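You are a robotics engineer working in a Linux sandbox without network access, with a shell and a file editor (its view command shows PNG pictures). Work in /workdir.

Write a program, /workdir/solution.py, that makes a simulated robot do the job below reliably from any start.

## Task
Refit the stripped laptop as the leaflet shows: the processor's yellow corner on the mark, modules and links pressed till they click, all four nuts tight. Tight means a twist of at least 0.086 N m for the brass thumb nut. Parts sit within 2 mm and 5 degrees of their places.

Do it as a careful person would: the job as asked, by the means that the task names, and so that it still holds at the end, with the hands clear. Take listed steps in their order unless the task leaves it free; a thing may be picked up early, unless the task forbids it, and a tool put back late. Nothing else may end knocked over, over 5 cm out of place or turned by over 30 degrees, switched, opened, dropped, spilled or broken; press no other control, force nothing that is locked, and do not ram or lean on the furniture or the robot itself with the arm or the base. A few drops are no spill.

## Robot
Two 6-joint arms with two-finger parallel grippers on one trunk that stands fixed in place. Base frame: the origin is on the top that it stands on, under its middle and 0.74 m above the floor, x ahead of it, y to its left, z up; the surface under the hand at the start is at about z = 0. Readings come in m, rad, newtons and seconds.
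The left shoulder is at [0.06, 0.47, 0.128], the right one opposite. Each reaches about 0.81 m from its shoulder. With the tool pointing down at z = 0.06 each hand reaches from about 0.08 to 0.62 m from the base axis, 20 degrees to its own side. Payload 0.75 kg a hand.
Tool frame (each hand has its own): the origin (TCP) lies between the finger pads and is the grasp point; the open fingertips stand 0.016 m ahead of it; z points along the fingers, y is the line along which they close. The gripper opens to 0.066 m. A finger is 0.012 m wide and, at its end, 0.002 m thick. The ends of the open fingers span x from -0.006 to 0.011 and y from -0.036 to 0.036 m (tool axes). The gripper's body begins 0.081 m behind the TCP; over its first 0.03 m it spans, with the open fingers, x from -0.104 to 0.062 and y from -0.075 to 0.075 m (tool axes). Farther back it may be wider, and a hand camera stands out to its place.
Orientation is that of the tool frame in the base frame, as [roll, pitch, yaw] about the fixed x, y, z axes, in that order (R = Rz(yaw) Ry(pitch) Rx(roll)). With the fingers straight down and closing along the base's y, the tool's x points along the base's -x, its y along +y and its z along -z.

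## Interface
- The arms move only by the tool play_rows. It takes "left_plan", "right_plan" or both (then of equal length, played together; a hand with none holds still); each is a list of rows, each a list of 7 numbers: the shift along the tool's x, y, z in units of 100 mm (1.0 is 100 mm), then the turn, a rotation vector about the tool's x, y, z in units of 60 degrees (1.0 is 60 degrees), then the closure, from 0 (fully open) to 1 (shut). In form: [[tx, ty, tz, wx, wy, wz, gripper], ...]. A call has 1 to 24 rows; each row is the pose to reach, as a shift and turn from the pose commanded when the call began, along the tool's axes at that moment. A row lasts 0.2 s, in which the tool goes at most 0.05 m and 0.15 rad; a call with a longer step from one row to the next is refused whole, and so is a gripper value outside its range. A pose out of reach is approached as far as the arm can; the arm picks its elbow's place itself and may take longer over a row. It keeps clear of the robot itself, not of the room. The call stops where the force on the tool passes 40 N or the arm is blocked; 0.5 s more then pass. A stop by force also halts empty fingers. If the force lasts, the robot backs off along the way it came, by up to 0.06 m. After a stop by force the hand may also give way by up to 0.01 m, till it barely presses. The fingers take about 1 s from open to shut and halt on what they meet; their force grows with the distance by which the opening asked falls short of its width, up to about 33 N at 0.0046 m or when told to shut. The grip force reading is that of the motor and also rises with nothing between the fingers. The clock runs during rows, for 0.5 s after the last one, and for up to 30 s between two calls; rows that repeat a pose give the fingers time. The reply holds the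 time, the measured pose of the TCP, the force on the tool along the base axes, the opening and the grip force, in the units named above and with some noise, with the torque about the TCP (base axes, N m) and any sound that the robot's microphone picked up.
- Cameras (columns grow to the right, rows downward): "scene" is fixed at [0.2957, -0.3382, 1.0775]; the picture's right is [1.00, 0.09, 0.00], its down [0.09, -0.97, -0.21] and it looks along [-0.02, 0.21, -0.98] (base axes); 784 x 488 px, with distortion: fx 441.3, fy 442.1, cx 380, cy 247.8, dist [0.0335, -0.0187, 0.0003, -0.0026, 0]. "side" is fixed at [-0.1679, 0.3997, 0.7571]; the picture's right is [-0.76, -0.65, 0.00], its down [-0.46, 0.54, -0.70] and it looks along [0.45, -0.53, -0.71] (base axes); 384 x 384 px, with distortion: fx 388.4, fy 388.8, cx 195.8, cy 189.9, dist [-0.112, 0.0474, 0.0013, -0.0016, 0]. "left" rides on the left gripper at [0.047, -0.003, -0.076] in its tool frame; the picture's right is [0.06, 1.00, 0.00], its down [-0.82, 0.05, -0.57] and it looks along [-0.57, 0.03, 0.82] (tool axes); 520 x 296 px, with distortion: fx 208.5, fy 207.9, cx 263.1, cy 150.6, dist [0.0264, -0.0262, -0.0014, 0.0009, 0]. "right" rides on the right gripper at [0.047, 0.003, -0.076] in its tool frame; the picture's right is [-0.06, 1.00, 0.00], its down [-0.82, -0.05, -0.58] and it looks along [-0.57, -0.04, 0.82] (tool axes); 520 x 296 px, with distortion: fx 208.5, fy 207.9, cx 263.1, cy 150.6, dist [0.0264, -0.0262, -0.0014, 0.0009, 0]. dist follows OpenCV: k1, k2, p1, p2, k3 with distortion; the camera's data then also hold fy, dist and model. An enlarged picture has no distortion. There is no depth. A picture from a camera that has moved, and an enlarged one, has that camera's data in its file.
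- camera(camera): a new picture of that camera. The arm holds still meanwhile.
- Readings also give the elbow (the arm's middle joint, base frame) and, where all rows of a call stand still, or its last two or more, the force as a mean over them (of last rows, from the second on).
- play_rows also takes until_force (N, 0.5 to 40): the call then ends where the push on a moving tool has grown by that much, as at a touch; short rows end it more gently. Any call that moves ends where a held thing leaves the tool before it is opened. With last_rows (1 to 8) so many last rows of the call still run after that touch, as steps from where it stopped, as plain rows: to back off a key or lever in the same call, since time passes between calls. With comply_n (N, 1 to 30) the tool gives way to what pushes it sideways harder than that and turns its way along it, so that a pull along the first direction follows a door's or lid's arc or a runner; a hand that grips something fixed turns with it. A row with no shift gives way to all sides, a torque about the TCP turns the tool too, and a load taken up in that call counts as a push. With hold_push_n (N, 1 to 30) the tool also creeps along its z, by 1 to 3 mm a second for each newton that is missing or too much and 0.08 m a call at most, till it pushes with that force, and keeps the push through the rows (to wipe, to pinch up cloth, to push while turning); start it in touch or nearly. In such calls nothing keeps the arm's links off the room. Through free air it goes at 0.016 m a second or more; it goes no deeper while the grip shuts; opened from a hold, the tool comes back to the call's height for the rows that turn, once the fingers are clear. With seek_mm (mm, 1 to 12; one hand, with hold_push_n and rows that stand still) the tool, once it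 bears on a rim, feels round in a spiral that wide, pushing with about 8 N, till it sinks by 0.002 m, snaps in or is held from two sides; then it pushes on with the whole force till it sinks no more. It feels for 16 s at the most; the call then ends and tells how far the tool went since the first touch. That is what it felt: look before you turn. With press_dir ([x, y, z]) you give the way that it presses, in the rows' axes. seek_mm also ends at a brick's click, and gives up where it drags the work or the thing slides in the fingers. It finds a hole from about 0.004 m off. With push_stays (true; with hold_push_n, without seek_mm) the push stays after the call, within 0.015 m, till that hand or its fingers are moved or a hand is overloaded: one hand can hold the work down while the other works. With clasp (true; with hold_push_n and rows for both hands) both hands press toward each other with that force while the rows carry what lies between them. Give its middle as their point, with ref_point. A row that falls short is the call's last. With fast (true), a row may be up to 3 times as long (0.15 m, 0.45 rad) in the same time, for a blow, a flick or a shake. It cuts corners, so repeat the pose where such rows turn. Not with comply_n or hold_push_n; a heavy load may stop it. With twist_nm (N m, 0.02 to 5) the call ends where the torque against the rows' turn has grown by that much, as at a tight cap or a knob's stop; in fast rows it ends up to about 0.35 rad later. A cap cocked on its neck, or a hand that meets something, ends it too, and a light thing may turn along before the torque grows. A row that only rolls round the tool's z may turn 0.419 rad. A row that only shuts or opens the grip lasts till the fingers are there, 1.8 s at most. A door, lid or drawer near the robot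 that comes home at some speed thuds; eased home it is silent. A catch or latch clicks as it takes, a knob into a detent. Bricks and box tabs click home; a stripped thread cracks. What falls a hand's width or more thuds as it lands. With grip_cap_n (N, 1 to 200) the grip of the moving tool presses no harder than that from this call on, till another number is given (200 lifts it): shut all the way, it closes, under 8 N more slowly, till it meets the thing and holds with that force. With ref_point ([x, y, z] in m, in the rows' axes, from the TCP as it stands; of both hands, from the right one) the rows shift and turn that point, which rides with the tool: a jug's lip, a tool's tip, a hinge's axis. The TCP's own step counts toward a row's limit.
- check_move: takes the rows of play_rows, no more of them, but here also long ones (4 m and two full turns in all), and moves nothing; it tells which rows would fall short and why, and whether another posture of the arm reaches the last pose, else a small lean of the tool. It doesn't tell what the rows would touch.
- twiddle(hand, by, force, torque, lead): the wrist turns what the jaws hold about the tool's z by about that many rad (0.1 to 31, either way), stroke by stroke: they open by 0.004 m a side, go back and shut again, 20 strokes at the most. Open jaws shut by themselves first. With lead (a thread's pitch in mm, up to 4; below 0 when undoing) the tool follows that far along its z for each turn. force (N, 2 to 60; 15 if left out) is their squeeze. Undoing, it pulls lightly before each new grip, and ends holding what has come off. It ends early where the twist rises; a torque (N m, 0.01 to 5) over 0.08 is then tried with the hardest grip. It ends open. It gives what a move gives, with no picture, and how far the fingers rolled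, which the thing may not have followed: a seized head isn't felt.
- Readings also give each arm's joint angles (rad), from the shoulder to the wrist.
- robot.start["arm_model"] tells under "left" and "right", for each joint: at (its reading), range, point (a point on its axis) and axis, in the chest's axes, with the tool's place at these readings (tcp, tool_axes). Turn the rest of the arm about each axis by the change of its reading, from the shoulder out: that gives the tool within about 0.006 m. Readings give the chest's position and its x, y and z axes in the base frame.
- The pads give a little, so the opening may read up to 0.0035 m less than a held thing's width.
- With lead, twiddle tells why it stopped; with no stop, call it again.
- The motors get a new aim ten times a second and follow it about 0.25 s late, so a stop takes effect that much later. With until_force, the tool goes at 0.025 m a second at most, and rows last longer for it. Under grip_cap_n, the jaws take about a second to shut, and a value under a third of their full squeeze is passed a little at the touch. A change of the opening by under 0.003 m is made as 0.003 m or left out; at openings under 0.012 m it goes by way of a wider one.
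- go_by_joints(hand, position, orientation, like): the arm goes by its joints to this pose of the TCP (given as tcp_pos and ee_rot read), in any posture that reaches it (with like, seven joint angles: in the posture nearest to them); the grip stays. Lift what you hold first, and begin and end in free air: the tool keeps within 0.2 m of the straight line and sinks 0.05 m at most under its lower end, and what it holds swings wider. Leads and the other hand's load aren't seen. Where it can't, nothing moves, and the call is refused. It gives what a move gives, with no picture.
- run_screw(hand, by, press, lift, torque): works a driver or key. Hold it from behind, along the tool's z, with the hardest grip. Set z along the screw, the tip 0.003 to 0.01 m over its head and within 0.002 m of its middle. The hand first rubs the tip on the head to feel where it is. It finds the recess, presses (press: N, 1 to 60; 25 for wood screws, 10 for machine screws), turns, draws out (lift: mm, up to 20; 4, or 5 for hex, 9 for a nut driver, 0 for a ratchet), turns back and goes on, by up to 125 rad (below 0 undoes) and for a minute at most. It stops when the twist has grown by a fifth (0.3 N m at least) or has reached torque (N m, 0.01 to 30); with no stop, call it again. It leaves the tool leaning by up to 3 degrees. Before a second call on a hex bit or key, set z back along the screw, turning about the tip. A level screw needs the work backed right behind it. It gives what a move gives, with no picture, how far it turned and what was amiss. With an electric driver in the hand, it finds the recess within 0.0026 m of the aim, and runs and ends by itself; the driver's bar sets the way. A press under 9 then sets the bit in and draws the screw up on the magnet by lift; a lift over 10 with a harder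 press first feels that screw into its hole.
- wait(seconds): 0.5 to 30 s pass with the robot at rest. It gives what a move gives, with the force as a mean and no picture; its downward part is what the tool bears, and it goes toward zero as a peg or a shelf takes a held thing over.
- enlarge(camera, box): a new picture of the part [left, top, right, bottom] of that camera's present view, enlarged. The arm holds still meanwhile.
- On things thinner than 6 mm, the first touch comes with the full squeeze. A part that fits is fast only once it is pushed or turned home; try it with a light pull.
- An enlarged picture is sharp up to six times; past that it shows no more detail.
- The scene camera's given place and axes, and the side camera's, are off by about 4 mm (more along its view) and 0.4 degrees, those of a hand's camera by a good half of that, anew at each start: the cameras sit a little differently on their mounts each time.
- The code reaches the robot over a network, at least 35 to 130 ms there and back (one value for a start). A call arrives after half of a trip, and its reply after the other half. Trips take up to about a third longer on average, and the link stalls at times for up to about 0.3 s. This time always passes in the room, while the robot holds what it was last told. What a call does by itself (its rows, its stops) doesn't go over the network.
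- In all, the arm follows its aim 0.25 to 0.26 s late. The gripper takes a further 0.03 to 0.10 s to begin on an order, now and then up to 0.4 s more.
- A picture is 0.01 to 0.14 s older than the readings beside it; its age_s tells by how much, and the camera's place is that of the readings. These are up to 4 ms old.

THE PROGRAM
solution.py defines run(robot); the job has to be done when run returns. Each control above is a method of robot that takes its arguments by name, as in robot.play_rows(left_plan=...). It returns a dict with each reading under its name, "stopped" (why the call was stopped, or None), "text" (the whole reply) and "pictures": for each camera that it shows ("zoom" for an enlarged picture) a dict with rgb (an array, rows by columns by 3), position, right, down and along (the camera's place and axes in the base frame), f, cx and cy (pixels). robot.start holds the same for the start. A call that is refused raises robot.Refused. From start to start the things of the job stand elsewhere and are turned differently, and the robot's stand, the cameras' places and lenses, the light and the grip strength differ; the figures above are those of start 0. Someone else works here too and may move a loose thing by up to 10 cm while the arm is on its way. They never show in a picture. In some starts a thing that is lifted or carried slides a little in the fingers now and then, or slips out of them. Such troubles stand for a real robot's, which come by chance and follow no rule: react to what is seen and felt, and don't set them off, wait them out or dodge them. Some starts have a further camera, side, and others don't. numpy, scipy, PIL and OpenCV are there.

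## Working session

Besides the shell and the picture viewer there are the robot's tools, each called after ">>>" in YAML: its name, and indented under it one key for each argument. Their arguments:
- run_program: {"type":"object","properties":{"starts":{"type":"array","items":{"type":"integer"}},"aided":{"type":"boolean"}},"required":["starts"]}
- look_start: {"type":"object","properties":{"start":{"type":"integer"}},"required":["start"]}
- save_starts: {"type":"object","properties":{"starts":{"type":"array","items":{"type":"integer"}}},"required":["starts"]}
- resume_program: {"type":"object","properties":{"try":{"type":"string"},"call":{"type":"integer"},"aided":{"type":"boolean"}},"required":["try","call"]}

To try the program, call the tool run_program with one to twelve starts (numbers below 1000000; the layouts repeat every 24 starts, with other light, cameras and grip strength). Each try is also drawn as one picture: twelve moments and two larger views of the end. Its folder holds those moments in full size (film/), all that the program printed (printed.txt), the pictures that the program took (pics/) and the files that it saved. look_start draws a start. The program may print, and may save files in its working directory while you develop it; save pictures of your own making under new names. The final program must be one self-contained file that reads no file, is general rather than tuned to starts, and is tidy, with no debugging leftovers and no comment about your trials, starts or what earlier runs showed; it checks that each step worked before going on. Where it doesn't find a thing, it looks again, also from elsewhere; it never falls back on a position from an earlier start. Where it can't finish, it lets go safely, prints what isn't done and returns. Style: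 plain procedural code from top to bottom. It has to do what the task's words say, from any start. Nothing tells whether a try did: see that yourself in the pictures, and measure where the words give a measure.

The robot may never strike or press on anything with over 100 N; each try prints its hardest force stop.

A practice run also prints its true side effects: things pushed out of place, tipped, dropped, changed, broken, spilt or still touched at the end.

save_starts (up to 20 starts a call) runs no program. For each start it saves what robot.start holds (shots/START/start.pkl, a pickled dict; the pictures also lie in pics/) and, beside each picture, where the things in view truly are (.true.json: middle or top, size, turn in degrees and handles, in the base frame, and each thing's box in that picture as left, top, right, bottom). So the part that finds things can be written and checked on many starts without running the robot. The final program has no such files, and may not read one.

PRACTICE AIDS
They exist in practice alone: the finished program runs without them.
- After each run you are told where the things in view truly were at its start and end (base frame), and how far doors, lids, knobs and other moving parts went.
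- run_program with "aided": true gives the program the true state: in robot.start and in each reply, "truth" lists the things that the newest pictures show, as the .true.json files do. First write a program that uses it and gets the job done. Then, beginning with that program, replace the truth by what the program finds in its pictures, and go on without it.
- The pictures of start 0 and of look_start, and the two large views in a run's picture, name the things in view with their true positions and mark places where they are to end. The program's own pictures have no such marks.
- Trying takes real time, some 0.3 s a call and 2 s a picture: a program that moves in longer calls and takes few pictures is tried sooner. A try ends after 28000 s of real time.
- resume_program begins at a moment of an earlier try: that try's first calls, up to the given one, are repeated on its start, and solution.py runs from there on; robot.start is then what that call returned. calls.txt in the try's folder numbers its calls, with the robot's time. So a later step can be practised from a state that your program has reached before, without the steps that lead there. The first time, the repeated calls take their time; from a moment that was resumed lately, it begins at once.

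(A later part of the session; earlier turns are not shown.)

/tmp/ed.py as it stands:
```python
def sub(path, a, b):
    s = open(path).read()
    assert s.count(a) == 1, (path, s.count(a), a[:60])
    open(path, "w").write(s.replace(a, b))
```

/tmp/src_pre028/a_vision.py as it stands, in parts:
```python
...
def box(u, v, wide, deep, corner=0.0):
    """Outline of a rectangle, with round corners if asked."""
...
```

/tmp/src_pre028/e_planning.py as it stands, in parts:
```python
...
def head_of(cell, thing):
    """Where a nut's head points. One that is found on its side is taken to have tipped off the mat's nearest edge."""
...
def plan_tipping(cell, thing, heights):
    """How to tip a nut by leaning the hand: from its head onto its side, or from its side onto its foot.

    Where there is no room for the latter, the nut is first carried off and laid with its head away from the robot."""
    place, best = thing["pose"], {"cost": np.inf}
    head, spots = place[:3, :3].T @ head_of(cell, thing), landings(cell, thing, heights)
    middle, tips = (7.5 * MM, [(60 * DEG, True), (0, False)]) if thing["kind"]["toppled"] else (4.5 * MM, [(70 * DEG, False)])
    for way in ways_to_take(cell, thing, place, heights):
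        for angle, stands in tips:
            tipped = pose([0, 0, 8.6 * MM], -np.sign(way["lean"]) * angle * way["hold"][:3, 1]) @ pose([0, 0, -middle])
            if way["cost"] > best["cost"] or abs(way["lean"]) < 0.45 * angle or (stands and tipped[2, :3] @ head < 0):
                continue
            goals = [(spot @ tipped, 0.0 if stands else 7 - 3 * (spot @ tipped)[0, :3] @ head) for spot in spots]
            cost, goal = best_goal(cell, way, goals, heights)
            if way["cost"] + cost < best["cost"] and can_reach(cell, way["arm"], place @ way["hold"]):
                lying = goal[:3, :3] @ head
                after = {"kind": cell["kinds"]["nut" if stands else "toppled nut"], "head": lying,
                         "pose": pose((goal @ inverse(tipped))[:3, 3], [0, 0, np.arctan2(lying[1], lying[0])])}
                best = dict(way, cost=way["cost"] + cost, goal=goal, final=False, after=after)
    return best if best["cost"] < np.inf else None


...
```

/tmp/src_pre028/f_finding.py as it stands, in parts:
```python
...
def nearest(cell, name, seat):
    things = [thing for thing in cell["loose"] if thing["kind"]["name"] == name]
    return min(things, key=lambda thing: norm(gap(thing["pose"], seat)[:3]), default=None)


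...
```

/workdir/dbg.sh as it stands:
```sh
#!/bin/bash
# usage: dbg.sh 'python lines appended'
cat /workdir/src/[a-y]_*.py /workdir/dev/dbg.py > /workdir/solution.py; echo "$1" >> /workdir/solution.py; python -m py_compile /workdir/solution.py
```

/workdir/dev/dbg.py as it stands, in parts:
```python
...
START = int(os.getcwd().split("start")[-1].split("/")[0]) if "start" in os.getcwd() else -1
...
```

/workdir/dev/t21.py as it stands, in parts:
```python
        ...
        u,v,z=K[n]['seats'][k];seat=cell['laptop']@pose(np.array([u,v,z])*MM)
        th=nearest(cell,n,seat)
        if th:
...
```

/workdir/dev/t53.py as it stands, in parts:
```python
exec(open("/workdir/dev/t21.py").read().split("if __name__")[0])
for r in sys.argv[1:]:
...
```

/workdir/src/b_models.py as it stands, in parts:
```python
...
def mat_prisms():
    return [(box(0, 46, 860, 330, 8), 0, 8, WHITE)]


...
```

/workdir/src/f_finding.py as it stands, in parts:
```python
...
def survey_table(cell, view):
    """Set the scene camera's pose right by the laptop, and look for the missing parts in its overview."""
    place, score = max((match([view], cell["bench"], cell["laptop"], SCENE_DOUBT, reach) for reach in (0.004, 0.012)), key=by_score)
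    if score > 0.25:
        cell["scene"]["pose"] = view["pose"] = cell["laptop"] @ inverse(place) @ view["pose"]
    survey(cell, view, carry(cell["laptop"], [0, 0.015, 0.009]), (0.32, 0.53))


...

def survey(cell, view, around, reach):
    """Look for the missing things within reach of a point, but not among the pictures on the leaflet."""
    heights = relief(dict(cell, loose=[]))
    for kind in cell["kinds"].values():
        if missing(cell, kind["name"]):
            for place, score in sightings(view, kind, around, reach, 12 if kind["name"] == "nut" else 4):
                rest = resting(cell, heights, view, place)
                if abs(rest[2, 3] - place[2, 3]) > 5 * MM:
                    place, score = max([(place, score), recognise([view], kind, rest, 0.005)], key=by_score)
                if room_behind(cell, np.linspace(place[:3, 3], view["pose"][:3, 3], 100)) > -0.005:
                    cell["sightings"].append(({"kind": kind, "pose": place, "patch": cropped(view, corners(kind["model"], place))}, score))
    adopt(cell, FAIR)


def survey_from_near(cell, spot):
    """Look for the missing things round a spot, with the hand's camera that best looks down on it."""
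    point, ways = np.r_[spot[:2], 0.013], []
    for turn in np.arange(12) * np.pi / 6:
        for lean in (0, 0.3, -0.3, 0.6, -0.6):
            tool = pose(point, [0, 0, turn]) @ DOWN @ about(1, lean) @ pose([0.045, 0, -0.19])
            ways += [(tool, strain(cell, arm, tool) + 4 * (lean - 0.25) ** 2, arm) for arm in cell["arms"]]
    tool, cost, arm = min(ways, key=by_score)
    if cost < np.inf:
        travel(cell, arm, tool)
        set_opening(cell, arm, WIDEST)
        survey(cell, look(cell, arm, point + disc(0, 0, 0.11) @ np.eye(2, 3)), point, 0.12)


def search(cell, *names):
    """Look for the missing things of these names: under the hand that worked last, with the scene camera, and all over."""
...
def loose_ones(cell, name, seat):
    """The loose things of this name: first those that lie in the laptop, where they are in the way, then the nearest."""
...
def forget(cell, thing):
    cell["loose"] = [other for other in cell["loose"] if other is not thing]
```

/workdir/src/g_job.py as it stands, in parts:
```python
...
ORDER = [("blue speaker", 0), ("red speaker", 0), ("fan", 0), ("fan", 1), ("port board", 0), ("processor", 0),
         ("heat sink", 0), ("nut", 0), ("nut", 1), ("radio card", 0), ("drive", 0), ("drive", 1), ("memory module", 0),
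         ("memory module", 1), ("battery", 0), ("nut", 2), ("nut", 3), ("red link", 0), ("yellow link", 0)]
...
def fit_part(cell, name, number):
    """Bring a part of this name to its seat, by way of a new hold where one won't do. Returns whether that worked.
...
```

```bash
cd /workdir && cat > /tmp/p5.py <<'EOF'
exec(open("/tmp/ed.py").read())
sub("src/f_finding.py",'''def survey(cell, view, around, reach):
    """Look for the missing things within reach of a point, but not among the pictures on the leaflet."""''','''def survey(cell, view, around, reach, count):
    """Look at so many places within reach of a point for each missing thing, but not at the pictures on the leaflet."""''')
sub("src/f_finding.py",'''12 if kind["name"] == "nut" else 4)''','''count * (3 if kind["name"] == "nut" else 1))''')
sub("src/f_finding.py",'''(0.32, 0.53))''','''(0.32, 0.53), 4)''')
sub("src/f_finding.py",'''point, 0.12)''','''point, 0.12, 2)''')
sub("dev/t53.py",'''(0.32, 0.53))''','''(0.32, 0.53),4)''')
sub("src/e_planning.py","(stands and tipped[2, :3] @ head < 0)","(stands and tipped[2, :3] @ head < 0.5)")
sub("src/b_models.py","box(0, 46, 860, 330, 8)","box(0, 46, 862, 333, 8)")
sub("dev/t21.py","th=nearest(cell,n,seat)","th=(loose_ones(cell,n,seat)+[None])[0]")
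EOF
python /tmp/p5.py; cat dev/t62.py; python dev/t62.py
```

```text
exec(open("/workdir/dev/t21.py").read().split("if __name__")[0])
for st in (2,9):
    cell=mkcell(st); th=[t for t in cell["loose"] if t["kind"]["toppled"]][0]; seat=cell['laptop']@pose(np.array([33,46,36.6])*MM)
    for leg in range(7):
        t0=time.time(); w=plan(cell,th,seat); L=inverse(cell["laptop"])@w["goal"]
        print(st,w["arm"]["hand"],round(w["lean"]/DEG),round(w["cost"],1),w["final"],w["hold"][:3,3]/MM,L[:3,3]/MM,round(tilt_of(L)/DEG),"head",head_of(cell,th),w.get("after",{}).get("head"),round(time.time()-t0,1))
        if w["final"]: th["upside down"]=True
        else:
            a=w.get("after",{"pose":w["goal"]}); forget(cell,th); th={"kind":th["kind"],**a}; cell["loose"].append(th)
2 left 0 4.1 False [ 2.4  0.  20.5] [-65.  -70.   18.1] 0 head [-1. -0. -0.] [ 1. -0.  0.] 1.2
2 left 28 0.4 False [ 6.   0.  19.9] [  4.6 -74.6  21.9] 60 head [1. 0. 0.] [-0.4 -0.4  0.9] 0.4
2 right 0 0.1 True [-2.4  0.  19. ] [33.  46.  36.6] 0 head [-0.  0. -1.] None 0.8
2 left 35 8.1 False [-7.8  0.  17.7] [ 69.2 -70.   24.1] 70 head [-0.  0. -1.] [-0.  -0.9 -0.3] 1.8
2 right 28 1.2 False [ 6.   0.  19.9] [ -4.6 -74.6  21.9] 60 head [-0. -1. -0.] [-0.4  0.4  0.9] 0.8
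2 right 0 0.1 True [-0.  -2.4 19. ] [33.  46.  36.6] 0 head [-0. -0. -1.] None 0.9
2 left 35 8.1 False [-0.  -7.8 17.7] [ 69.2 -70.   24.1] 70 head [-0. -0. -1.] [-0.  -0.9 -0.3] 2.0
9 left 0 4.1 False [ 2.4  0.  20.5] [-65.  -70.   18.1] 0 head [-1. -0. -0.] [ 1. -0.  0.] 1.3
9 left 28 0.4 False [ 6.   0.  19.9] [  4.6 -74.6  21.9] 60 head [1. 0. 0.] [-0.4 -0.4  0.9] 0.4
9 right 0 0.2 True [-2.3 -0.6 19. ] [33.  46.  36.6] 0 head [-0.  0. -1.] None 0.9
9 left 35 8.1 False [-7.8  0.  17.7] [ 69.2 -70.   24.1] 70 head [-0.  0. -1.] [-0.  -0.9 -0.3] 1.9
9 right 28 1.3 False [ 6.   0.  19.9] [ -4.6 -74.6  21.9] 60 head [-0. -1. -0.] [-0.4  0.4  0.9] 0.7
9 right 0 0.2 True [ 0.6 -2.3 19. ] [33.  46.  36.6] 0 head [-0. -0. -1.] None 0.9
9 left 35 8.1 False [-0.  -7.8 17.7] [ 69.2 -70.   24.1] 70 head [-0. -0. -1.] [-0.  -0.9 -0.3] 2.2
```

```bash
cd /workdir && cat > /tmp/x1.py <<'EOF'
_ready = get_ready
def get_ready(cell):
    ok = _ready(cell)
    search(cell, *dict(ORDER))
    if START not in (32, 34):
        others = [t for t in cell["loose"] if t["kind"]["round"]][:3]
        for t in others: forget(cell, t); cell["fitted"].append(t); cell["rests"].append((t["kind"]["model"], t["pose"]))
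        if START == 46:
            t = loose_ones(cell, "nut", cell["laptop"])[0]; t["head"] = -head_of(cell, t)
        fit_part(cell, "nut", 0)
    return False
def tighten(cell, arm, seat): return True
EOF
./dbg.sh "$(cat /tmp/x1.py)"
```

```text
(no output)
```

>>> run_program:
  starts: [46,26,34,33,32]
  aided: true

```text
start 46: the program ran to its end; ended at 343 s after 285 calls; force stops 0; side effects: none; picture: runs/028_start46/film.png
truly, at the start (base frame, m): blower fan middle [0.394, 0.191, 0.014], turned -90.0 degrees; blue marked speaker middle [0.2, 0.188, 0.014], turned -99.0 degrees; blower fan middle [0.4, -0.493, 0.011], turned 18.0 degrees; red marked speaker middle [0.099, -0.055, 0.006], turned -151.0 degrees; processor middle [0.381, -0.356, 0.017], turned -90.0 degrees; copper heat sink middle [0.464, -0.041, 0.017], turned -90.0 degrees; purple port board middle [0.306, -0.355, 0.02], turned -90.0 degrees; flat battery middle [0.474, 0.259, 0.015], turned -90.0 degrees; memory module middle [0.393, 0.289, 0.018], turned -90.0 degrees; solid state drive middle [0.473, -0.281, 0.019], turned -90.0 degrees; memory module middle [0.331, 0.289, 0.018], turned -90.0 degrees; solid state drive middle [0.473, -0.396, 0.019], turned -90.0 degrees; radio card middle [0.269, 0.289, 0.018], turned -90.0 degrees; yellow link middle [0.483, -0.49, 0.004], turned 167.0 degrees; red link middle [0.511, -0.265, 0.012], turned 174.0 degrees; brass thumb nut middle [0.288, 0.192, 0.013], turned 109.0 degrees
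truly, at the end (base frame, m): blower fan middle [0.394, 0.191, 0.014], turned -90.0 degrees; blue marked speaker middle [0.2, 0.188, 0.014], turned -99.0 degrees; blower fan middle [0.4, -0.493, 0.011], turned 18.0 degrees; red marked speaker middle [0.099, -0.055, 0.006], turned -151.0 degrees; processor middle [0.381, -0.356, 0.017], turned -90.0 degrees; copper heat sink middle [0.464, -0.041, 0.017], turned -90.0 degrees; purple port board middle [0.306, -0.355, 0.02], turned -90.0 degrees; flat battery middle [0.474, 0.259, 0.015], turned -90.0 degrees; memory module middle [0.393, 0.289, 0.018], turned -90.0 degrees; solid state drive middle [0.473, -0.281, 0.019], turned -90.0 degrees; memory module middle [0.331, 0.289, 0.018], turned -90.0 degrees; solid state drive middle [0.473, -0.396, 0.019], turned -90.0 degrees; radio card middle [0.269, 0.289, 0.018], turned -90.0 degrees; yellow link middle [0.483, -0.49, 0.004], turned 167.0 degrees; red link middle [0.511, -0.265, 0.012], turned 174.0 degrees; brass thumb nut middle [0.288, 0.192, 0.013], turned 109.0 degrees
Not done: a blue speaker is not fitted; a red speaker is not fitted; a fan is not fitted; a fan is not fitted; a port board is not fitted; a processor is not fitted; a heat sink is not fitted; a nut is not fitted; a nut is not fitted; a radio card is not fitted; a drive is not fitted; a drive is not fitted; a memory module is not fitted; a memory module is not fitted; a battery is not fitted; a nut is not fitted; a nut is not fitted; a red link is not fitted; a yellow link is not fitted

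start 26: the program ran to its end; ended at 271 s after 184 calls; force stops 0; side effects: none; picture: runs/028_start26/film.png
truly, at the start (base frame, m): blower fan middle [0.394, 0.191, 0.014], turned -90.0 degrees; blue marked speaker middle [0.164, 0.263, 0.011], turned 89.0 degrees; blower fan middle [0.394, -0.273, 0.014], turned -90.0 degrees; red marked speaker middle [0.189, -0.253, 0.014], turned 88.0 degrees; processor middle [0.381, -0.356, 0.017], turned -90.0 degrees; copper heat sink middle [0.464, -0.041, 0.017], turned -90.0 degrees; purple port board middle [0.306, -0.355, 0.02], turned -90.0 degrees; flat battery middle [0.474, 0.259, 0.015], turned -90.0 degrees; memory module middle [0.393, 0.289, 0.018], turned -90.0 degrees; solid state drive middle [0.473, -0.281, 0.019], turned -90.0 degrees; memory module middle [0.331, 0.289, 0.018], turned -90.0 degrees; solid state drive middle [0.472, -0.396, 0.019], turned -91.0 degrees; radio card middle [0.269, 0.289, 0.018], turned -90.0 degrees; yellow link middle [0.497, -0.418, 0.012], turned 68.0 degrees; red link middle [0.223, -0.446, 0.012], turned 151.0 degrees; brass thumb nut middle [0.177, 0.212, 0.007], turned -92.0 degrees
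truly, at the end (base frame, m): blower fan middle [0.394, 0.191, 0.014], turned -90.0 degrees; blue marked speaker middle [0.164, 0.263, 0.011], turned 89.0 degrees; blower fan middle [0.394, -0.273, 0.014], turned -90.0 degrees; red marked speaker middle [0.189, -0.253, 0.014], turned 88.0 degrees; processor middle [0.381, -0.356, 0.017], turned -90.0 degrees; copper heat sink middle [0.464, -0.041, 0.017], turned -90.0 degrees; purple port board middle [0.306, -0.355, 0.02], turned -90.0 degrees; flat battery middle [0.474, 0.259, 0.015], turned -90.0 degrees; memory module middle [0.393, 0.289, 0.018], turned -90.0 degrees; solid state drive middle [0.473, -0.281, 0.019], turned -90.0 degrees; memory module middle [0.331, 0.289, 0.018], turned -90.0 degrees; solid state drive middle [0.472, -0.396, 0.019], turned -91.0 degrees; radio card middle [0.269, 0.289, 0.018], turned -90.0 degrees; yellow link middle [0.497, -0.418, 0.012], turned 68.0 degrees; red link middle [0.223, -0.446, 0.012], turned 151.0 degrees; brass thumb nut middle [0.351, -0.074, 0.037], turned -85.0 degrees
Not done: a blue speaker is not fitted; a red speaker is not fitted; a fan is not fitted; a fan is not fitted; a port board is not fitted; a processor is not fitted; a heat sink is not fitted; a nut is not fitted; a nut is not fitted; a radio card is not fitted; a drive is not fitted; a drive is not fitted; a memory module is not fitted; a memory module is not fitted; a battery is not fitted; a nut is not fitted; a nut is not fitted; a red link is not fitted; a yellow link is not fitted

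start 34: the program ran to its end; ended at 416 s after 199 calls; force stops 0; side effects: none; picture: runs/028_start34/film.png
truly, at the start (base frame, m): blower fan middle [0.394, 0.091, 0.014], turned -90.0 degrees; blue marked speaker middle [0.207, 0.12, 0.014], turned 169.0 degrees; blower fan middle [0.339, -0.349, 0.014], turned -76.0 degrees; red marked speaker middle [0.082, -0.268, 0.006], turned 7.0 degrees; processor middle [0.381, -0.456, 0.017], turned -90.0 degrees; copper heat sink middle [0.464, -0.141, 0.017], turned -90.0 degrees; purple port board middle [0.306, -0.455, 0.02], turned -90.0 degrees; flat battery middle [0.474, 0.159, 0.015], turned -90.0 degrees; memory module middle [0.393, 0.189, 0.018], turned -90.0 degrees; solid state drive middle [0.473, -0.381, 0.019], turned -90.0 degrees; memory module middle [0.331, 0.189, 0.018], turned -90.0 degrees; solid state drive middle [0.473, -0.496, 0.019], turned -90.0 degrees; radio card middle [0.269, 0.189, 0.018], turned -90.0 degrees; yellow link middle [0.262, -0.549, 0.012], turned 177.0 degrees; red link middle [0.199, -0.52, 0.012], turned 104.0 degrees; brass thumb nut middle [0.114, -0.06, 0.005], turned -16.0 degrees
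truly, at the end (base frame, m): blower fan middle [0.394, 0.091, 0.014], turned -90.0 degrees; blue marked speaker middle [0.207, 0.12, 0.014], turned 169.0 degrees; blower fan middle [0.339, -0.349, 0.014], turned -76.0 degrees; red marked speaker middle [0.082, -0.268, 0.006], turned 7.0 degrees; processor middle [0.381, -0.456, 0.017], turned -90.0 degrees; copper heat sink middle [0.464, -0.141, 0.017], turned -90.0 degrees; purple port board middle [0.306, -0.455, 0.02], turned -90.0 degrees; flat battery middle [0.474, 0.159, 0.015], turned -90.0 degrees; memory module middle [0.393, 0.189, 0.018], turned -90.0 degrees; solid state drive middle [0.473, -0.381, 0.019], turned -90.0 degrees; memory module middle [0.331, 0.189, 0.018], turned -90.0 degrees; solid state drive middle [0.473, -0.496, 0.019], turned -90.0 degrees; radio card middle [0.269, 0.189, 0.018], turned -90.0 degrees; yellow link middle [0.262, -0.549, 0.012], turned 177.0 degrees; red link middle [0.199, -0.52, 0.012], turned 104.0 degrees; brass thumb nut middle [0.255, -0.363, 0.013], turned -148.0 degrees
Not done: a blue speaker is not fitted; a red speaker is not fitted; a fan is not fitted; a fan is not fitted; a port board is not fitted; a processor is not fitted; a heat sink is not fitted; a nut is not fitted; a nut is not fitted; a radio card is not fitted; a drive is not fitted; a drive is not fitted; a memory module is not fitted; a memory module is not fitted; a battery is not fitted; a nut is not fitted; a nut is not fitted; a red link is not fitted; a yellow link is not fitted

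start 33: the program ran to its end; ended at 265 s after 184 calls; force stops 0; side effects: none; picture: runs/028_start33/film.png
truly, at the start (base frame, m): blower fan middle [0.394, 0.191, 0.014], turned -90.0 degrees; blue marked speaker middle [0.093, 0.258, 0.006], turned 132.0 degrees; blower fan middle [0.373, -0.251, 0.014], turned 160.0 degrees; red marked speaker middle [0.099, -0.031, 0.006], turned 80.0 degrees; processor middle [0.381, -0.356, 0.017], turned -90.0 degrees; copper heat sink middle [0.464, -0.041, 0.017], turned -90.0 degrees; purple port board middle [0.306, -0.355, 0.02], turned -90.0 degrees; flat battery middle [0.531, 0.291, 0.013], turned 3.0 degrees; memory module middle [0.393, 0.289, 0.018], turned -90.0 degrees; solid state drive middle [0.473, -0.281, 0.019], turned -90.0 degrees; memory module middle [0.331, 0.289, 0.018], turned -90.0 degrees; solid state drive middle [0.473, -0.396, 0.019], turned -90.0 degrees; radio card middle [0.269, 0.289, 0.018], turned -90.0 degrees; yellow link middle [0.377, -0.45, 0.012], turned -21.0 degrees; red link middle [0.192, -0.399, 0.012], turned 36.0 degrees; brass thumb nut middle [0.178, 0.153, 0.007], turned 89.0 degrees
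truly, at the end (base frame, m): blower fan middle [0.394, 0.191, 0.014], turned -90.0 degrees; blue marked speaker middle [0.093, 0.258, 0.006], turned 132.0 degrees; blower fan middle [0.373, -0.251, 0.014], turned 160.0 degrees; red marked speaker middle [0.099, -0.031, 0.006], turned 80.0 degrees; processor middle [0.381, -0.356, 0.017], turned -90.0 degrees; copper heat sink middle [0.464, -0.041, 0.017], turned -90.0 degrees; purple port board middle [0.306, -0.355, 0.02], turned -90.0 degrees; flat battery middle [0.531, 0.291, 0.013], turned 3.0 degrees; memory module middle [0.393, 0.289, 0.018], turned -90.0 degrees; solid state drive middle [0.473, -0.281, 0.019], turned -90.0 degrees; memory module middle [0.331, 0.289, 0.018], turned -90.0 degrees; solid state drive middle [0.473, -0.396, 0.019], turned -90.0 degrees; radio card middle [0.269, 0.289, 0.018], turned -90.0 degrees; yellow link middle [0.377, -0.45, 0.012], turned -21.0 degrees; red link middle [0.192, -0.399, 0.012], turned 36.0 degrees; brass thumb nut middle [0.351, -0.074, 0.037], turned 99.0 degrees
Not done: a blue speaker is not fitted; a red speaker is not fitted; a fan is not fitted; a fan is not fitted; a port board is not fitted; a processor is not fitted; a heat sink is not fitted; a nut is not fitted; a nut is not fitted; a radio card is not fitted; a drive is not fitted; a drive is not fitted; a memory module is not fitted; a memory module is not fitted; a battery is not fitted; a nut is not fitted; a nut is not fitted; a red link is not fitted; a yellow link is not fitted

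start 32: the program ran to its end; ended at 163 s after 91 calls; force stops 0; side effects: none; picture: runs/028_start32/film.png
truly, at the start (base frame, m): blower fan middle [0.394, 0.141, 0.014], turned -90.0 degrees; blue marked speaker middle [0.293, 0.127, 0.014], turned -90.0 degrees; blower fan middle [0.336, -0.543, 0.011], turned 40.0 degrees; red marked speaker middle [0.293, -0.308, 0.014], turned -90.0 degrees; processor middle [0.381, -0.406, 0.017], turned -90.0 degrees; copper heat sink middle [0.464, -0.091, 0.017], turned -90.0 degrees; purple port board middle [0.306, -0.405, 0.02], turned -90.0 degrees; flat battery middle [0.474, 0.209, 0.015], turned -90.0 degrees; memory module middle [0.393, 0.239, 0.018], turned -90.0 degrees; solid state drive middle [0.473, -0.331, 0.019], turned -90.0 degrees; memory module middle [0.331, 0.239, 0.018], turned -90.0 degrees; solid state drive middle [0.473, -0.446, 0.019], turned -90.0 degrees; radio card middle [0.269, 0.239, 0.018], turned -90.0 degrees; yellow link middle [0.436, -0.509, 0.012], turned 81.0 degrees; red link middle [0.29, -0.45, 0.012], turned -117.0 degrees; brass thumb nut middle [0.128, 0.05, 0.005], turned 160.0 degrees
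truly, at the end (base frame, m): blower fan middle [0.394, 0.141, 0.014], turned -90.0 degrees; blue marked speaker middle [0.293, 0.127, 0.014], turned -90.0 degrees; blower fan middle [0.336, -0.543, 0.011], turned 40.0 degrees; red marked speaker middle [0.293, -0.308, 0.014], turned -90.0 degrees; processor middle [0.381, -0.406, 0.017], turned -90.0 degrees; copper heat sink middle [0.464, -0.091, 0.017], turned -90.0 degrees; purple port board middle [0.306, -0.405, 0.02], turned -90.0 degrees; flat battery middle [0.474, 0.209, 0.015], turned -90.0 degrees; memory module middle [0.393, 0.239, 0.018], turned -90.0 degrees; solid state drive middle [0.473, -0.331, 0.019], turned -90.0 degrees; memory module middle [0.331, 0.239, 0.018], turned -90.0 degrees; solid state drive middle [0.473, -0.446, 0.019], turned -90.0 degrees; radio card middle [0.269, 0.239, 0.018], turned -90.0 degrees; yellow link middle [0.436, -0.509, 0.012], turned 81.0 degrees; red link middle [0.29, -0.45, 0.012], turned -117.0 degrees; brass thumb nut middle [0.128, 0.05, 0.005], turned 160.0 degrees
Not done: a blue speaker is not fitted; a red speaker is not fitted; a fan is not fitted; a fan is not fitted; a port board is not fitted; a processor is not fitted; a heat sink is not fitted; a nut is not fitted; a nut is not fitted; a radio card is not fitted; a drive is not fitted; a drive is not fitted; a memory module is not fitted; a memory module is not fitted; a battery is not fitted; a nut is not fitted; a nut is not fitted; a red link is not fitted; a yellow link is not fitted
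```

```bash
cd /workdir; F='opening|learn|park|match other|steer|travel'; for s in 46 26; do echo == $s; grep -v -E "$F" runs/028_start$s/log.txt | awk '/=====/{p=1} p' | cut -c1-185; done
```

```text
== 46
  56    103  ===== nut 0
  58    103   plan nut [200.0 -128.2 3.8 h88.9 t0.1] right lean 28 cost 0.4 final False open 31 hold [ 6.   0.  19.9] goal [-4.6 -74.6 21.8 h-135.0 t60.0] 0s
  62    111    recognise nut [199.1 -126.0 -2.5 h86.3 t25.9] s0.16 d [ 2.2  0.9 -6.3][25.8  2.4 -2.6] d032_rnut
  62    111    recognise topplednut [200.5 -127.7 -0.4 h89.0 t0.0] s0.69 d [ 0.5 -0.5 -4.2][-0.   0.1  0.1] d033_rtopplednut
  62    111   spot -> True
  64    111   plan nut [200.5 -127.7 -0.4 h89.0 t0.0] right lean 28 cost 0.4 final False open 31 hold [ 6.   0.  19.9] goal [-4.6 -74.6 21.8 h-135.0 t60.0] 0s
  66    114    match topplednut [200.6 -127.6 0.0 h89.2 t0.1] s0.73 d [ 0.1 -0.1  0.4][-0.   0.1  0.2] d034_topplednut
  75    122     lower 1 off [-0.1 -0.1  0.3] rot [-0.   0.2 -0. ] F [-0.2  1.3  2.2]
  76    124    grip -> True
  77    125   take -> True
  81    131    match topplednut [-5.9 -74.2 39.7 h-134.8 t59.9] s0.60 d [-0.6  0.  -0. ][-0.  -0.  -0.1] d036_topplednut
  97    144    lower 3 off [ 0.2  0.4 -1.9] rot [ 0.1 -0.2  0.1] F [ 0.4 -1.  10.2]
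  97    144   put -> True
 101    148   plan nut [-0.0 -70.0 17.0 h-135.0 t0.0] right lean 0 cost 0.1 final True open 31 hold [ 2.4  0.  19. ] goal [33.0 46.0 36.6 h20.0 t0.0] 1s
 105    153    recognise nut [1.6 -68.8 17.4 h-137.1 t0.1] s0.72 d [-1.9  0.3  0.4][-0.   0.1 -2.1] d037_rnut
 105    153    recognise topplednut [-1.5 -70.2 8.7 h-45.9 t0.1] s0.28 d [ 1.2 -0.9 -8.3][ 0.1  0.1 89.1] d038_rtopplednut
 105    153   spot -> True
 106    153   plan nut [1.5 -68.8 17.3 h89.4 t0.1] right lean 0 cost 0.0 final True open 31 hold [-1.7  1.7 19. ] goal [33.0 46.0 36.6 h0.0 t0.0] 1s
 108    157    match nut [1.5 -68.9 17.1 h89.2 t0.2] s0.69 d [-0.1  0.1 -0.2][-0.1 -0.1 -0.2] d039_nut
 117    165     lower 1 off [-0.1  0.4  0.6] rot [ 0.   0.1 -0.1] F [1.1 1.7 1.2]
 118    166    grip -> True
 119    168   take -> True
 123    172     match nut [32.6 47.0 54.0 h166.2 t0.3] s0.56 d [ 1.1 -0.9 -0.2][-0.1 -0.1 -0.1] d041_nut
 136    182     lower 6 off [  0.7   0.7 -10.3] rot [ 0.1  0.2 -0.1] F [1.2 1.2 5.4]
 136    182    put -> True
 138    185   thread_on -> False
 147    194    lower 2 off [-0.9  0.9 -0.3] rot [ 0.2  0.1 -0. ] F [-0.5  0.2  7.6]
 150    198   put_back -> None
 151    198    REPLY check_move None {'left hand would fall short': 'row 8, 9, 10 (row 8: the arm would meet the other arm; short by 0.014 m and 0.0 rad; no clear posture reaches the la
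 152    198    REPLY check_move None {'left hand would fall short': 'row 8, 9, 10 (row 8: the arm would meet the other arm; short by 0.014 m and 0.0 rad; no clear posture reaches the la
 153    198   plan nut [0.6 -69.8 16.8 h89.3 t0.4] right lean 35 cost 8.0 final False open 31 hold [ 7.8  0.  17.7] goal [32.0 -67.0 24.1 h135.0 t70.0] 2s
 157    208    recognise nut [0.5 -70.9 18.3 h88.1 t0.0] s0.62 d [-1.1  0.1  1.4][ 0.1  0.3 -1.1] d042_rnut
 157    208    recognise topplednut [-0.8 -70.1 17.9 h140.7 t0.0] s0.19 d [-0.3  1.3  1. ][ 0.3  0.3 51.5] d043_rtopplednut
 157    208   spot -> True
 158    208   plan nut [0.5 -70.9 18.3 h88.1 t0.0] right lean 35 cost 7.7 final False open 31 hold [ 7.8  0.  17.7] goal [32.0 -67.0 24.1 h135.0 t70.0] 2s
 160    212    match nut [0.3 -71.3 19.7 h88.4 t0.2] s0.52 d [-0.4  0.1  1.4][-0.   0.3  0.2] d044_nut
 169    220     lower 1 off [ 0.4 -1.   0.4] rot [ 0.1 -0.2 -0. ] F [0.5 1.9 1.1]
 170    221    grip -> True
 171    223   take -> True
 175    228    match nut [29.4 -65.9 43.2 h135.0 t70.7] s0.61 d [-0.2 -0.  -0. ][ 0.3 -0.2 -0.1] d046_nut
 183    235    lower 2 off [-0.  -0.2 -0.3] rot [-0.  0. -0.] F [-2.9 -2.   6.5]
 183    235   put -> True
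 188    238   plan nut [35.0 -70.0 17.0 h135.0 t0.0] right lean 28 cost 0.5 final False open 31 hold [ 6.   0.  19.9] goal [-39.6 -74.6 21.8 h-135.0 t60.0] 1s
 192    244    recognise nut [33.3 -71.7 13.3 h135.8 t0.0] s0.09 d [ 0.   2.4 -3.7][0.  0.  0.8] d047_rnut
 192    244    recognise topplednut [34.9 -72.5 16.1 h135.2 t0.0] s0.70 d [-1.7  1.8 -0.9][0.  0.  0.2] d048_rtopplednut
 192    244   spot -> True
 194    244   plan nut [34.9 -72.5 16.1 h135.2 t0.0] right lean 28 cost 0.4 final False open 31 hold [ 6.   0.  19.9] goal [-39.6 -74.6 21.8 h-135.0 t60.0] 0s
 196    247    match topplednut [35.0 -72.8 16.5 h135.1 t0.1] s0.76 d [-0.3  0.2  0.4][ 0.   0.  -0.1] d049_topplednut
 213    261     lower 1 off [-0.   1.4  0. ] rot [-0.1 -0.2  0.1] F [1.3 2.2 2.9]
 214    263    grip -> True
 215    265   take -> True
 219    270    match topplednut [-39.4 -72.9 40.2 h-134.8 t59.6] s0.02 d [-0.3 -0.  -0. ][ 0.  -0.1  0.1] d051_topplednut
 219    270    match topplednut [-39.5 -71.9 38.8 h-135.4 t59.6] s0.60 d [-1.9 -0.8 -0.2][ 0.1 -0.1 -0.6] d052_topplednut
 228    277    lower 3 off [ 0.  -0.  -1.5] rot [-0.1 -0.2  0.2] F [-0.3 -2.2  9.8]
 228    277   put -> True
 232    281   plan nut [-35.0 -70.0 17.0 h-135.0 t0.0] right lean 0 cost 0.1 final True open 31 hold [ 1.2  2.1 19. ] goal [33.0 46.0 36.6 h0.0 t0.0] 1s
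 236    288    recognise nut [-33.3 -69.9 17.5 h-133.2 t0.0] s0.67 d [-1.2  1.1  0.5][-0.   0.   1.8] d053_rnut
 236    288    recognise topplednut [-33.2 -71.2 12.1 h-82.8 t0.0] s0.27 d [-0.4  2.1 -4.9][-0.   0.  52.2] d054_rtopplednut
 236    288   spot -> True
 237    288   plan nut [-33.3 -69.9 17.5 h91.6 t0.0] right lean 0 cost 0.0 final True open 31 hold [-2.3 -0.6 19. ] goal [33.0 46.0 36.6 h0.0 t0.0] 1s
 239    291    match nut [-33.2 -69.8 17.0 h91.4 t0.1] s0.63 d [ 0.1 -0.1 -0.5][ 0.1 -0.1 -0.2] d055_nut
 249    300     lower 1 off [-0.5 -0.6 -1.4] rot [-0.1 -0.2 -0.1] F [ 0.2 -0.1  1.7]
 250    301    grip -> True
 251    303   take -> True
 255    305     match nut [32.9 45.9 54.4 h106.2 t0.2] s0.61 d [ 1.4  0.5 -0.4][-0.2 -0.1 -0.2] d057_nut
 266    314     lower 4 off [-0.1  0.1 -3.2] rot [-0.1  0.1  0.1] F [-0.7  0.4 11.2]
 266    314    put -> True
 268    324    stroke 5.50 None q6 2.728 twist 0.01 tip [35.1 45.8 33.7] lead [  3.   -2.    6.4   1.2 -11.6   8.7] F [-0.9 -1.2 12.4] 12.9 []
 269    324     push -2.5 None off [ 2.9 -1.9 -4.6] rot [  0.2   0.2 -44.6] F [-1.9 -4.4  5.4] []
 270    326     push -2.5 None off [ 2.9 -1.9 -4.6] rot [  0.2   0.2 -44.6] F [-0.5 -2.8  5.4] []
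 271    326     push -2.5 None off [ 2.9 -1.8 -4.6] rot [  0.2   0.2 -44.6] F [-0.9 -3.   2.5] []
 272    328     push -2.5 None off [ 2.9 -1.8 -4.6] rot [  0.2   0.3 -44.6] F [-2.1 -4.3 -2.4] []
 273    328     push -2.5 None off [ 2.9 -1.7 -4.6] rot [  0.2   0.3 -44.6] F [-1.1  0.   0.2] []
 274    330     push -2.5 None off [ 2.8 -1.7 -4.5] rot [  0.2   0.3 -44.6] F [-3.6 -5.7 -8.4] []
 275    330    withstands_pull -> True
 275    330   thread_on -> True
 281    336    match nut [32.9 46.2 32.6 h-0.4 t0.5] s0.61 d [-0.1  0.2  2.8][ 0.5 -0.2 -0.4] d059_nut
 281    336    match nut [32.9 46.2 32.6 h-0.4 t0.5] s0.61 d [-0.1  0.2  2.8][ 0.5 -0.2 -0.4] d060_nut
 281    336   inspect -> [0.3 2.8 0.4 0.5]
 281    336   settle True None
 281    336  RESULT nut 0 True [32.9 46.2 32.6 h-0.4 t0.5] truth [288. 192.  13.] z[0.008, 0.017] yaw 109.0 tilt 0
 281    336  put_back -> None
 283    341  put_back -> None
 285    343  END
== 26
  56    107  ===== nut 0
  58    107   plan nut [-249.7 -128.5 9.8 h86.9 t0.3] left lean 0 cost 4.2 final False open 31 hold [ 2.4  0.  20.5] goal [-65.0 -70.0 18.1 h-90.0 t0.0] 2s
  64    121    recognise nut [-252.0 -129.6 7.6 h87.5 t0.0] s0.10 d [-1.2  2.2 -2.1][-0.   0.2  0.6] d032_rnut
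  64    121    recognise topplednut [-252.2 -128.1 -0.2 h87.8 t0.1] s0.67 d [  0.2   2.5 -10. ][0.  0.1 1. ] d033_rtopplednut
  64    121   spot -> True
  65    121   plan nut [-252.2 -128.1 -0.2 h87.8 t0.1] left lean 0 cost 4.0 final False open 31 hold [ 2.4  0.  20.5] goal [-65.0 -70.0 18.1 h-90.0 t0.0] 1s
  67    125    match topplednut [-252.2 -128.2 0.2 h87.8 t0.2] s0.52 d [-0.2  0.1  0.4][-0.  -0.1 -0. ] d034_topplednut
  76    134     lower 1 off [ 0.4 -0.9  0.1] rot [-0.1  0.1  0.1] F [-0.3 -0.1  2.4]
  77    135    grip -> True
  78    137   take -> True
  83    145    match topplednut [-64.7 -71.0 33.1 h-90.2 t0.2] s0.73 d [ 0.   0.  -0.2][-0.   0.1  0.1] d036_topplednut
  90    152    lower 2 off [-0.4 -0.4 -0.9] rot [-0.   0.  -0.1] F [ 1.1 -1.   5.3]
  90    152   put -> True
  95    156   plan nut [-65.0 -70.0 17.0 h90.0 t0.0] left lean -28 cost 0.7 final False open 31 hold [ 1.8 -0.  22.1] goal [4.6 -74.6 21.9 h-45.0 t60.0] 1s
  99    161    recognise nut [-65.1 -72.8 17.6 h90.2 t0.0] s0.33 d [-2.8  0.1  0.6][-0.  -0.   0.2] d037_rnut
  99    161    recognise topplednut [-65.1 -70.8 16.8 h90.6 t0.3] s0.70 d [-0.8  0.1 -0.2][-0.   0.3  0.6] d038_rtopplednut
  99    161   spot -> True
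 101    161   plan nut [-65.1 -70.8 16.8 h90.6 t0.3] left lean -28 cost 0.6 final False open 31 hold [ 1.8 -0.  22.1] goal [4.6 -74.6 21.9 h-45.0 t60.0] 0s
 103    164    match topplednut [-65.3 -70.9 17.0 h90.4 t0.4] s0.64 d [-0.1  0.2  0.2][-0.1  0.1 -0.2] d039_topplednut
 112    173     lower 1 off [0.4 0.4 0.5] rot [ 0.  -0.   0.3] F [ 0.3 -1.1  1.1]
 113    175    grip -> True
 114    177   take -> True
 119    186    match topplednut [4.5 -75.1 36.5 h-45.5 t59.6] s0.72 d [ 1.1  0.  -0.5][-0.1 -0.1 -0.2] d041_topplednut
 128    194    lower 4 off [ 0.9 -1.1 -0.4] rot [0.3 0.3 0.1] F [-0.6  2.6  6.4]
 128    194   put -> True
 132    198    REPLY check_move None {'right hand would fall short': 'row 5, 6, 7, 8, 9, 10 (row 5: the arm would meet the other arm; short by 0.004 m and 0.0 rad; no clear posture reac
 132    198   plan nut [0.0 -70.0 17.0 h-45.0 t0.0] right lean 0 cost 0.2 final True open 31 hold [-1.7  1.7 19. ] goal [33.0 46.0 36.6 h0.0 t0.0] 1s
 138    210    recognise nut [-1.0 -67.7 17.2 h-42.3 t0.1] s0.65 d [-2.3  1.   0.2][0.  0.  2.7] d042_rnut
 138    210    recognise topplednut [1.4 -69.1 17.9 h-0.8 t0.0] s0.20 d [0.3 1.6 0.9][ 0.  -0.  44.2] d043_rtopplednut
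 138    210   spot -> True
 139    210   plan nut [-1.0 -67.7 17.2 h-42.3 t0.1] right lean 0 cost 0.0 final True open 31 hold [-1.7  1.7 19. ] goal [33.0 46.0 36.6 h0.0 t0.0] 1s
 141    213    match nut [-1.1 -67.7 17.2 h-42.2 t0.1] s0.60 d [-0.  -0.1 -0.1][ 0.  -0.1  0.1] d044_nut
 150    222     lower 1 off [-0.9  0.6  0.8] rot [0.  0.  0.1] F [-0.5  0.8  1.1]
 151    223    grip -> True
 152    225   take -> True
 157    234     match nut [35.0 47.0 52.1 h163.1 t0.3] s0.61 d [-0.3  0.4 -0.3][ 0.1 -0.3  0.1] d046_nut
 165    242     lower 3 off [ 0.1  1.8 -3.5] rot [ 0.1  0.3 -0. ] F [0.7 1.2 9.4]
 165    242    put -> True
 167    251    stroke 5.49 None q6 2.734 twist -0.01 tip [29.5 45.2 34.5] lead [ 0.6 -9.   1.3 -3.8 -4.7  6.9] F [-0.5  1.8  8. ] 13.0 []
 168    252     push -2.5 None off [-0.4  1.8 -4.3] rot [  0.7   0.6 -45.5] F [-1.6 -2.4 -1.5] []
 169    253     push -2.5 None off [-0.4  1.9 -4.3] rot [  0.4   0.6 -45.4] F [-1.9 -1.8 -0.7] []
 170    254     push -2.5 None off [-0.3  1.9 -4.3] rot [  0.5   0.7 -45.4] F [-1.3 -2.1 -5.1] []
 171    255     push -2.5 None off [-0.3  1.9 -4.3] rot [  0.5   0.7 -45.4] F [-0.2 -1.4 -3.5] []
 172    256     push -2.5 None off [-0.3  1.9 -4.4] rot [  0.5   0.7 -45.5] F [-0.4  1.8 -5.5] []
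 173    257     push -2.5 None off [-0.3  2.  -4.4] rot [  0.5   0.7 -45.5] F [-0.8 -2.3 -9.9] []
 174    258    withstands_pull -> True
 174    258   thread_on -> True
 180    264    match nut [32.6 46.1 33.6 h0.3 t0.7] s0.59 d [-0.4  0.1  3.8][ 0.7 -0.3  0.3] d048_nut
 180    264    match nut [32.6 46.1 33.6 h0.3 t0.7] s0.59 d [-0.4  0.1  3.8][ 0.7 -0.3  0.3] d049_nut
 180    264   inspect -> [0.4 3.8 0.3 0.7]
 180    264   settle True None
 180    264  RESULT nut 0 True [32.6 46.1 33.6 h0.3 t0.7] truth [351. -74.  37.] z[0.033, 0.042] yaw -85.0 tilt 0
 180    264  put_back -> None
 182    270  put_back -> None
 184    271  END
```

```bash
cd /workdir && F='opening|learn|park|match other|steer|travel None'; for s in 34 32; do echo == $s; grep -v -E "$F" runs/028_start$s/log.txt | cut -c1-150; done
```

```text
== 34
  15      7  laptop [ 313.  -139.5    0. ] -89.69247487748184 2s
  15      7      adopt radiocard [-327.7 -36.0 13.4 h-0.2 t0.0] [0.82]
  15      7      adopt battery [-300.6 163.7 8.4 h0.0 t0.4] [0.76]
  15      7      adopt fan [-230.6 88.3 7.1 h0.1 t0.1] [0.72]
  15      7      adopt memorymodule [-327.7 26.4 13.3 h-0.0 t0.1] [0.69]
  15      7      adopt memorymodule [-329.5 88.3 14.5 h0.0 t0.5] [0.67]
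  15      7      adopt drive [250.3 170.3 10.9 h-0.1 t0.3] [0.61]
  15      7      adopt heatsink [0.4 147.1 7.6 h-0.0 t0.0] [0.59]
  15      7      adopt drive [367.7 170.5 10.4 h-0.0 t0.2] [0.56]
  15      7  survey 54s d003_survey radiocar0.82 battery0.76 battery0.76
  35     68  calibrated True [ 13.5   1.   -6.4 -29.7  16.9   7.3   0.6   0.9  -3.1  -0.9  -1.7  -5.8   7.2   2.8  -0.    0.3  -0.2   0.3   1.   -0.7 
  57    103  calibrated True [ -7.4  -4.    5.2  27.2  -5.6 -44.2  -2.4  -1.2   1.9   2.3  -2.5   5.1   7.9  -1.3   0.2  -1.2  -0.9   3.6   0.7  -0.1 
  61    110       adopt fan [209.4 33.1 6.5 h14.3 t0.0] [0.68]
  61    110   survey 12s d032_survey fan0.68 toppledn0.54 toppledn0.51
  75    127       adopt yellowlink [67.9 8.5 22.6 h-177.2 t12.8] [0.53]
  75    127   survey 27s d035_survey fan0.68 toppledn0.54 yellowli0.53
  89    162       adopt processor [329.2 77.8 10.2 h0.2 t0.2] [0.64]
  89    162       adopt redlink [384.6 -106.0 6.1 h-164.6 t0.2] [0.63]
  89    162       adopt redspeaker [122.0 -217.0 4.4 h96.6 t1.5] [0.52]
  89    162       adopt nut [-177.4 -191.1 -1.1 h85.7 t0.1] [0.63]
  89    162       adopt nut [-78.9 -191.2 -0.7 h88.1 t0.0] [0.6]
  89    162       adopt nut [-15.8 -171.7 -0.6 h83.4 t0.1] [0.6]
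  89    162   survey 26s d038_survey fan0.68 processo0.64 redlink0.63
  95    198   survey 5s d039_survey fan0.68 processo0.64 redlink0.63
  99    206       adopt nut [221.4 -50.4 10.5 h91.1 t0.0] [0.75]
  99    206   survey 6s d040_survey nut0.75 fan0.68 processo0.64
 103    220   survey 2s d041_survey nut0.75 fan0.68 processo0.64
 107    230       adopt portboard [314.1 1.0 14.8 h0.1 t0.1] [0.61]
 107    230   survey 2s d042_survey nut0.75 fan0.68 processo0.64
 111    239   survey 3s d043_survey nut0.75 fan0.68 processo0.64
 115    249   survey 2s d044_survey nut0.75 fan0.68 processo0.64
 119    255   survey 3s d045_survey nut0.75 fan0.68 processo0.64
 124    267   survey 3s d046_survey nut0.75 fan0.68 processo0.64
 128    275   survey 2s d047_survey nut0.75 fan0.68 processo0.64
 132    283   survey 3s d048_survey nut0.75 fan0.68 processo0.64
 138    294   survey 2s d049_survey nut0.75 fan0.68 processo0.64
 144    305   survey 3s d050_survey nut0.75 fan0.68 processo0.64
 148    313   survey 2s d051_survey nut0.75 fan0.68 processo0.64
 152    323   survey 3s d052_survey nut0.75 fan0.68 processo0.64
 158    338   survey 2s d053_survey nut0.75 fan0.68 processo0.64
 164    348   survey 2s d054_survey nut0.75 fan0.68 processo0.64
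 169    360   survey 2s d055_survey nut0.75 fan0.68 processo0.64
 173    368   survey 2s d056_survey nut0.75 fan0.68 processo0.64
 179    380   survey 3s d057_survey nut0.75 fan0.68 processo0.64
 185    391   survey 3s d058_survey nut0.75 fan0.68 processo0.64
 191    402   survey 4s d059_survey nut0.75 fan0.68 processo0.64
 195    409       adopt bluespeaker [-264.1 -92.6 9.6 h-101.5 t0.1] [0.63]
 195    409   survey 2s d060_survey nut0.75 fan0.68 processo0.64
 195    409  search -> True 139s
 195    409  put_back -> None
 197    415  put_back -> None
 199    416  END
== 32
  14      8  laptop [306.3 -82.2   0. ] -89.83744804264964 1s
  14      8      adopt fan [458.4 34.1 1.3 h130.0 t7.1] [0.75]
  14      8      adopt yellowlink [417.1 130.1 8.0 h-9.0 t0.1] [0.73]
  14      8      adopt portboard [319.9 4.3 10.8 h-0.1 t0.1] [0.71]
  14      8      adopt processor [321.7 80.3 10.2 h0.3 t0.2] [0.68]
  14      8      adopt drive [364.6 174.4 8.4 h0.1 t0.1] [0.65]
  14      8      adopt drive [249.1 175.0 8.1 h0.1 t0.1] [0.65]
  14      8      adopt fan [-230.9 89.7 6.2 h0.1 t0.1] [0.63]
  14      8      adopt bluespeaker [-221.9 -15.6 7.8 h0.1 t0.2] [0.61]
  14      8      adopt redspeaker [226.0 -13.3 5.4 h2.4 t0.3] [0.59]
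  14      8      adopt heatsink [0.3 147.4 7.6 h-0.0 t0.1] [0.59]
  14      8      adopt battery [-299.7 164.8 7.4 h-0.1 t0.1] [0.58]
  14      8      adopt redlink [360.7 -14.0 6.2 h-27.3 t0.4] [0.58]
  14      8      adopt nut [-139.9 -175.6 -1.5 h98.0 t0.0] [0.67]
  14      8      adopt nut [30.5 -174.6 -1.0 h102.7 t0.0] [0.66]
  14      8      adopt nut [-67.0 -174.3 -1.5 h101.5 t0.0] [0.65]
  14      8      adopt nut [78.8 -171.6 7.8 h83.2 t0.0] [0.62]
  14      8  survey 65s d003_survey fan0.75 yellowli0.73 yellowli0.73
  35     71  calibrated True [  7.6   0.6  -5.4 -18.   31.9  20.3  -1.5   1.    1.   -2.7   0.8  -1.7   4.4   8.5  -1.   -0.5  -0.1   0.7   0.6   0.3 
  57    108  calibrated True [ 16.8   3.2  -2.8 -72.3  -3.8 -42.1   1.   -0.7  -0.7   0.9  -1.7   7.2  -1.8  10.3  -0.5  -1.6  -1.2   6.8   1.4   0.8 
  61    116   survey 5s d032_survey radiocar0.30 memorymo0.23 radiocar0.15
  74    126   survey 10s d035_survey radiocar0.32 radiocar0.30 radiocar0.26
  87    145       adopt memorymodule [-327.9 29.7 11.1 h-0.1 t0.2] [0.78]
  87    145       adopt radiocard [-329.7 -35.6 14.8 h-0.2 t0.3] [0.75]
  87    145       adopt memorymodule [-329.3 89.4 13.7 h-0.2 t0.3] [0.72]
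  87    145   survey 8s d038_survey memorymo0.78 radiocar0.75 memorymo0.72
  87    145  search -> True 27s
  87    145  put_back -> None
  89    159  put_back -> None
  91    162  END
```

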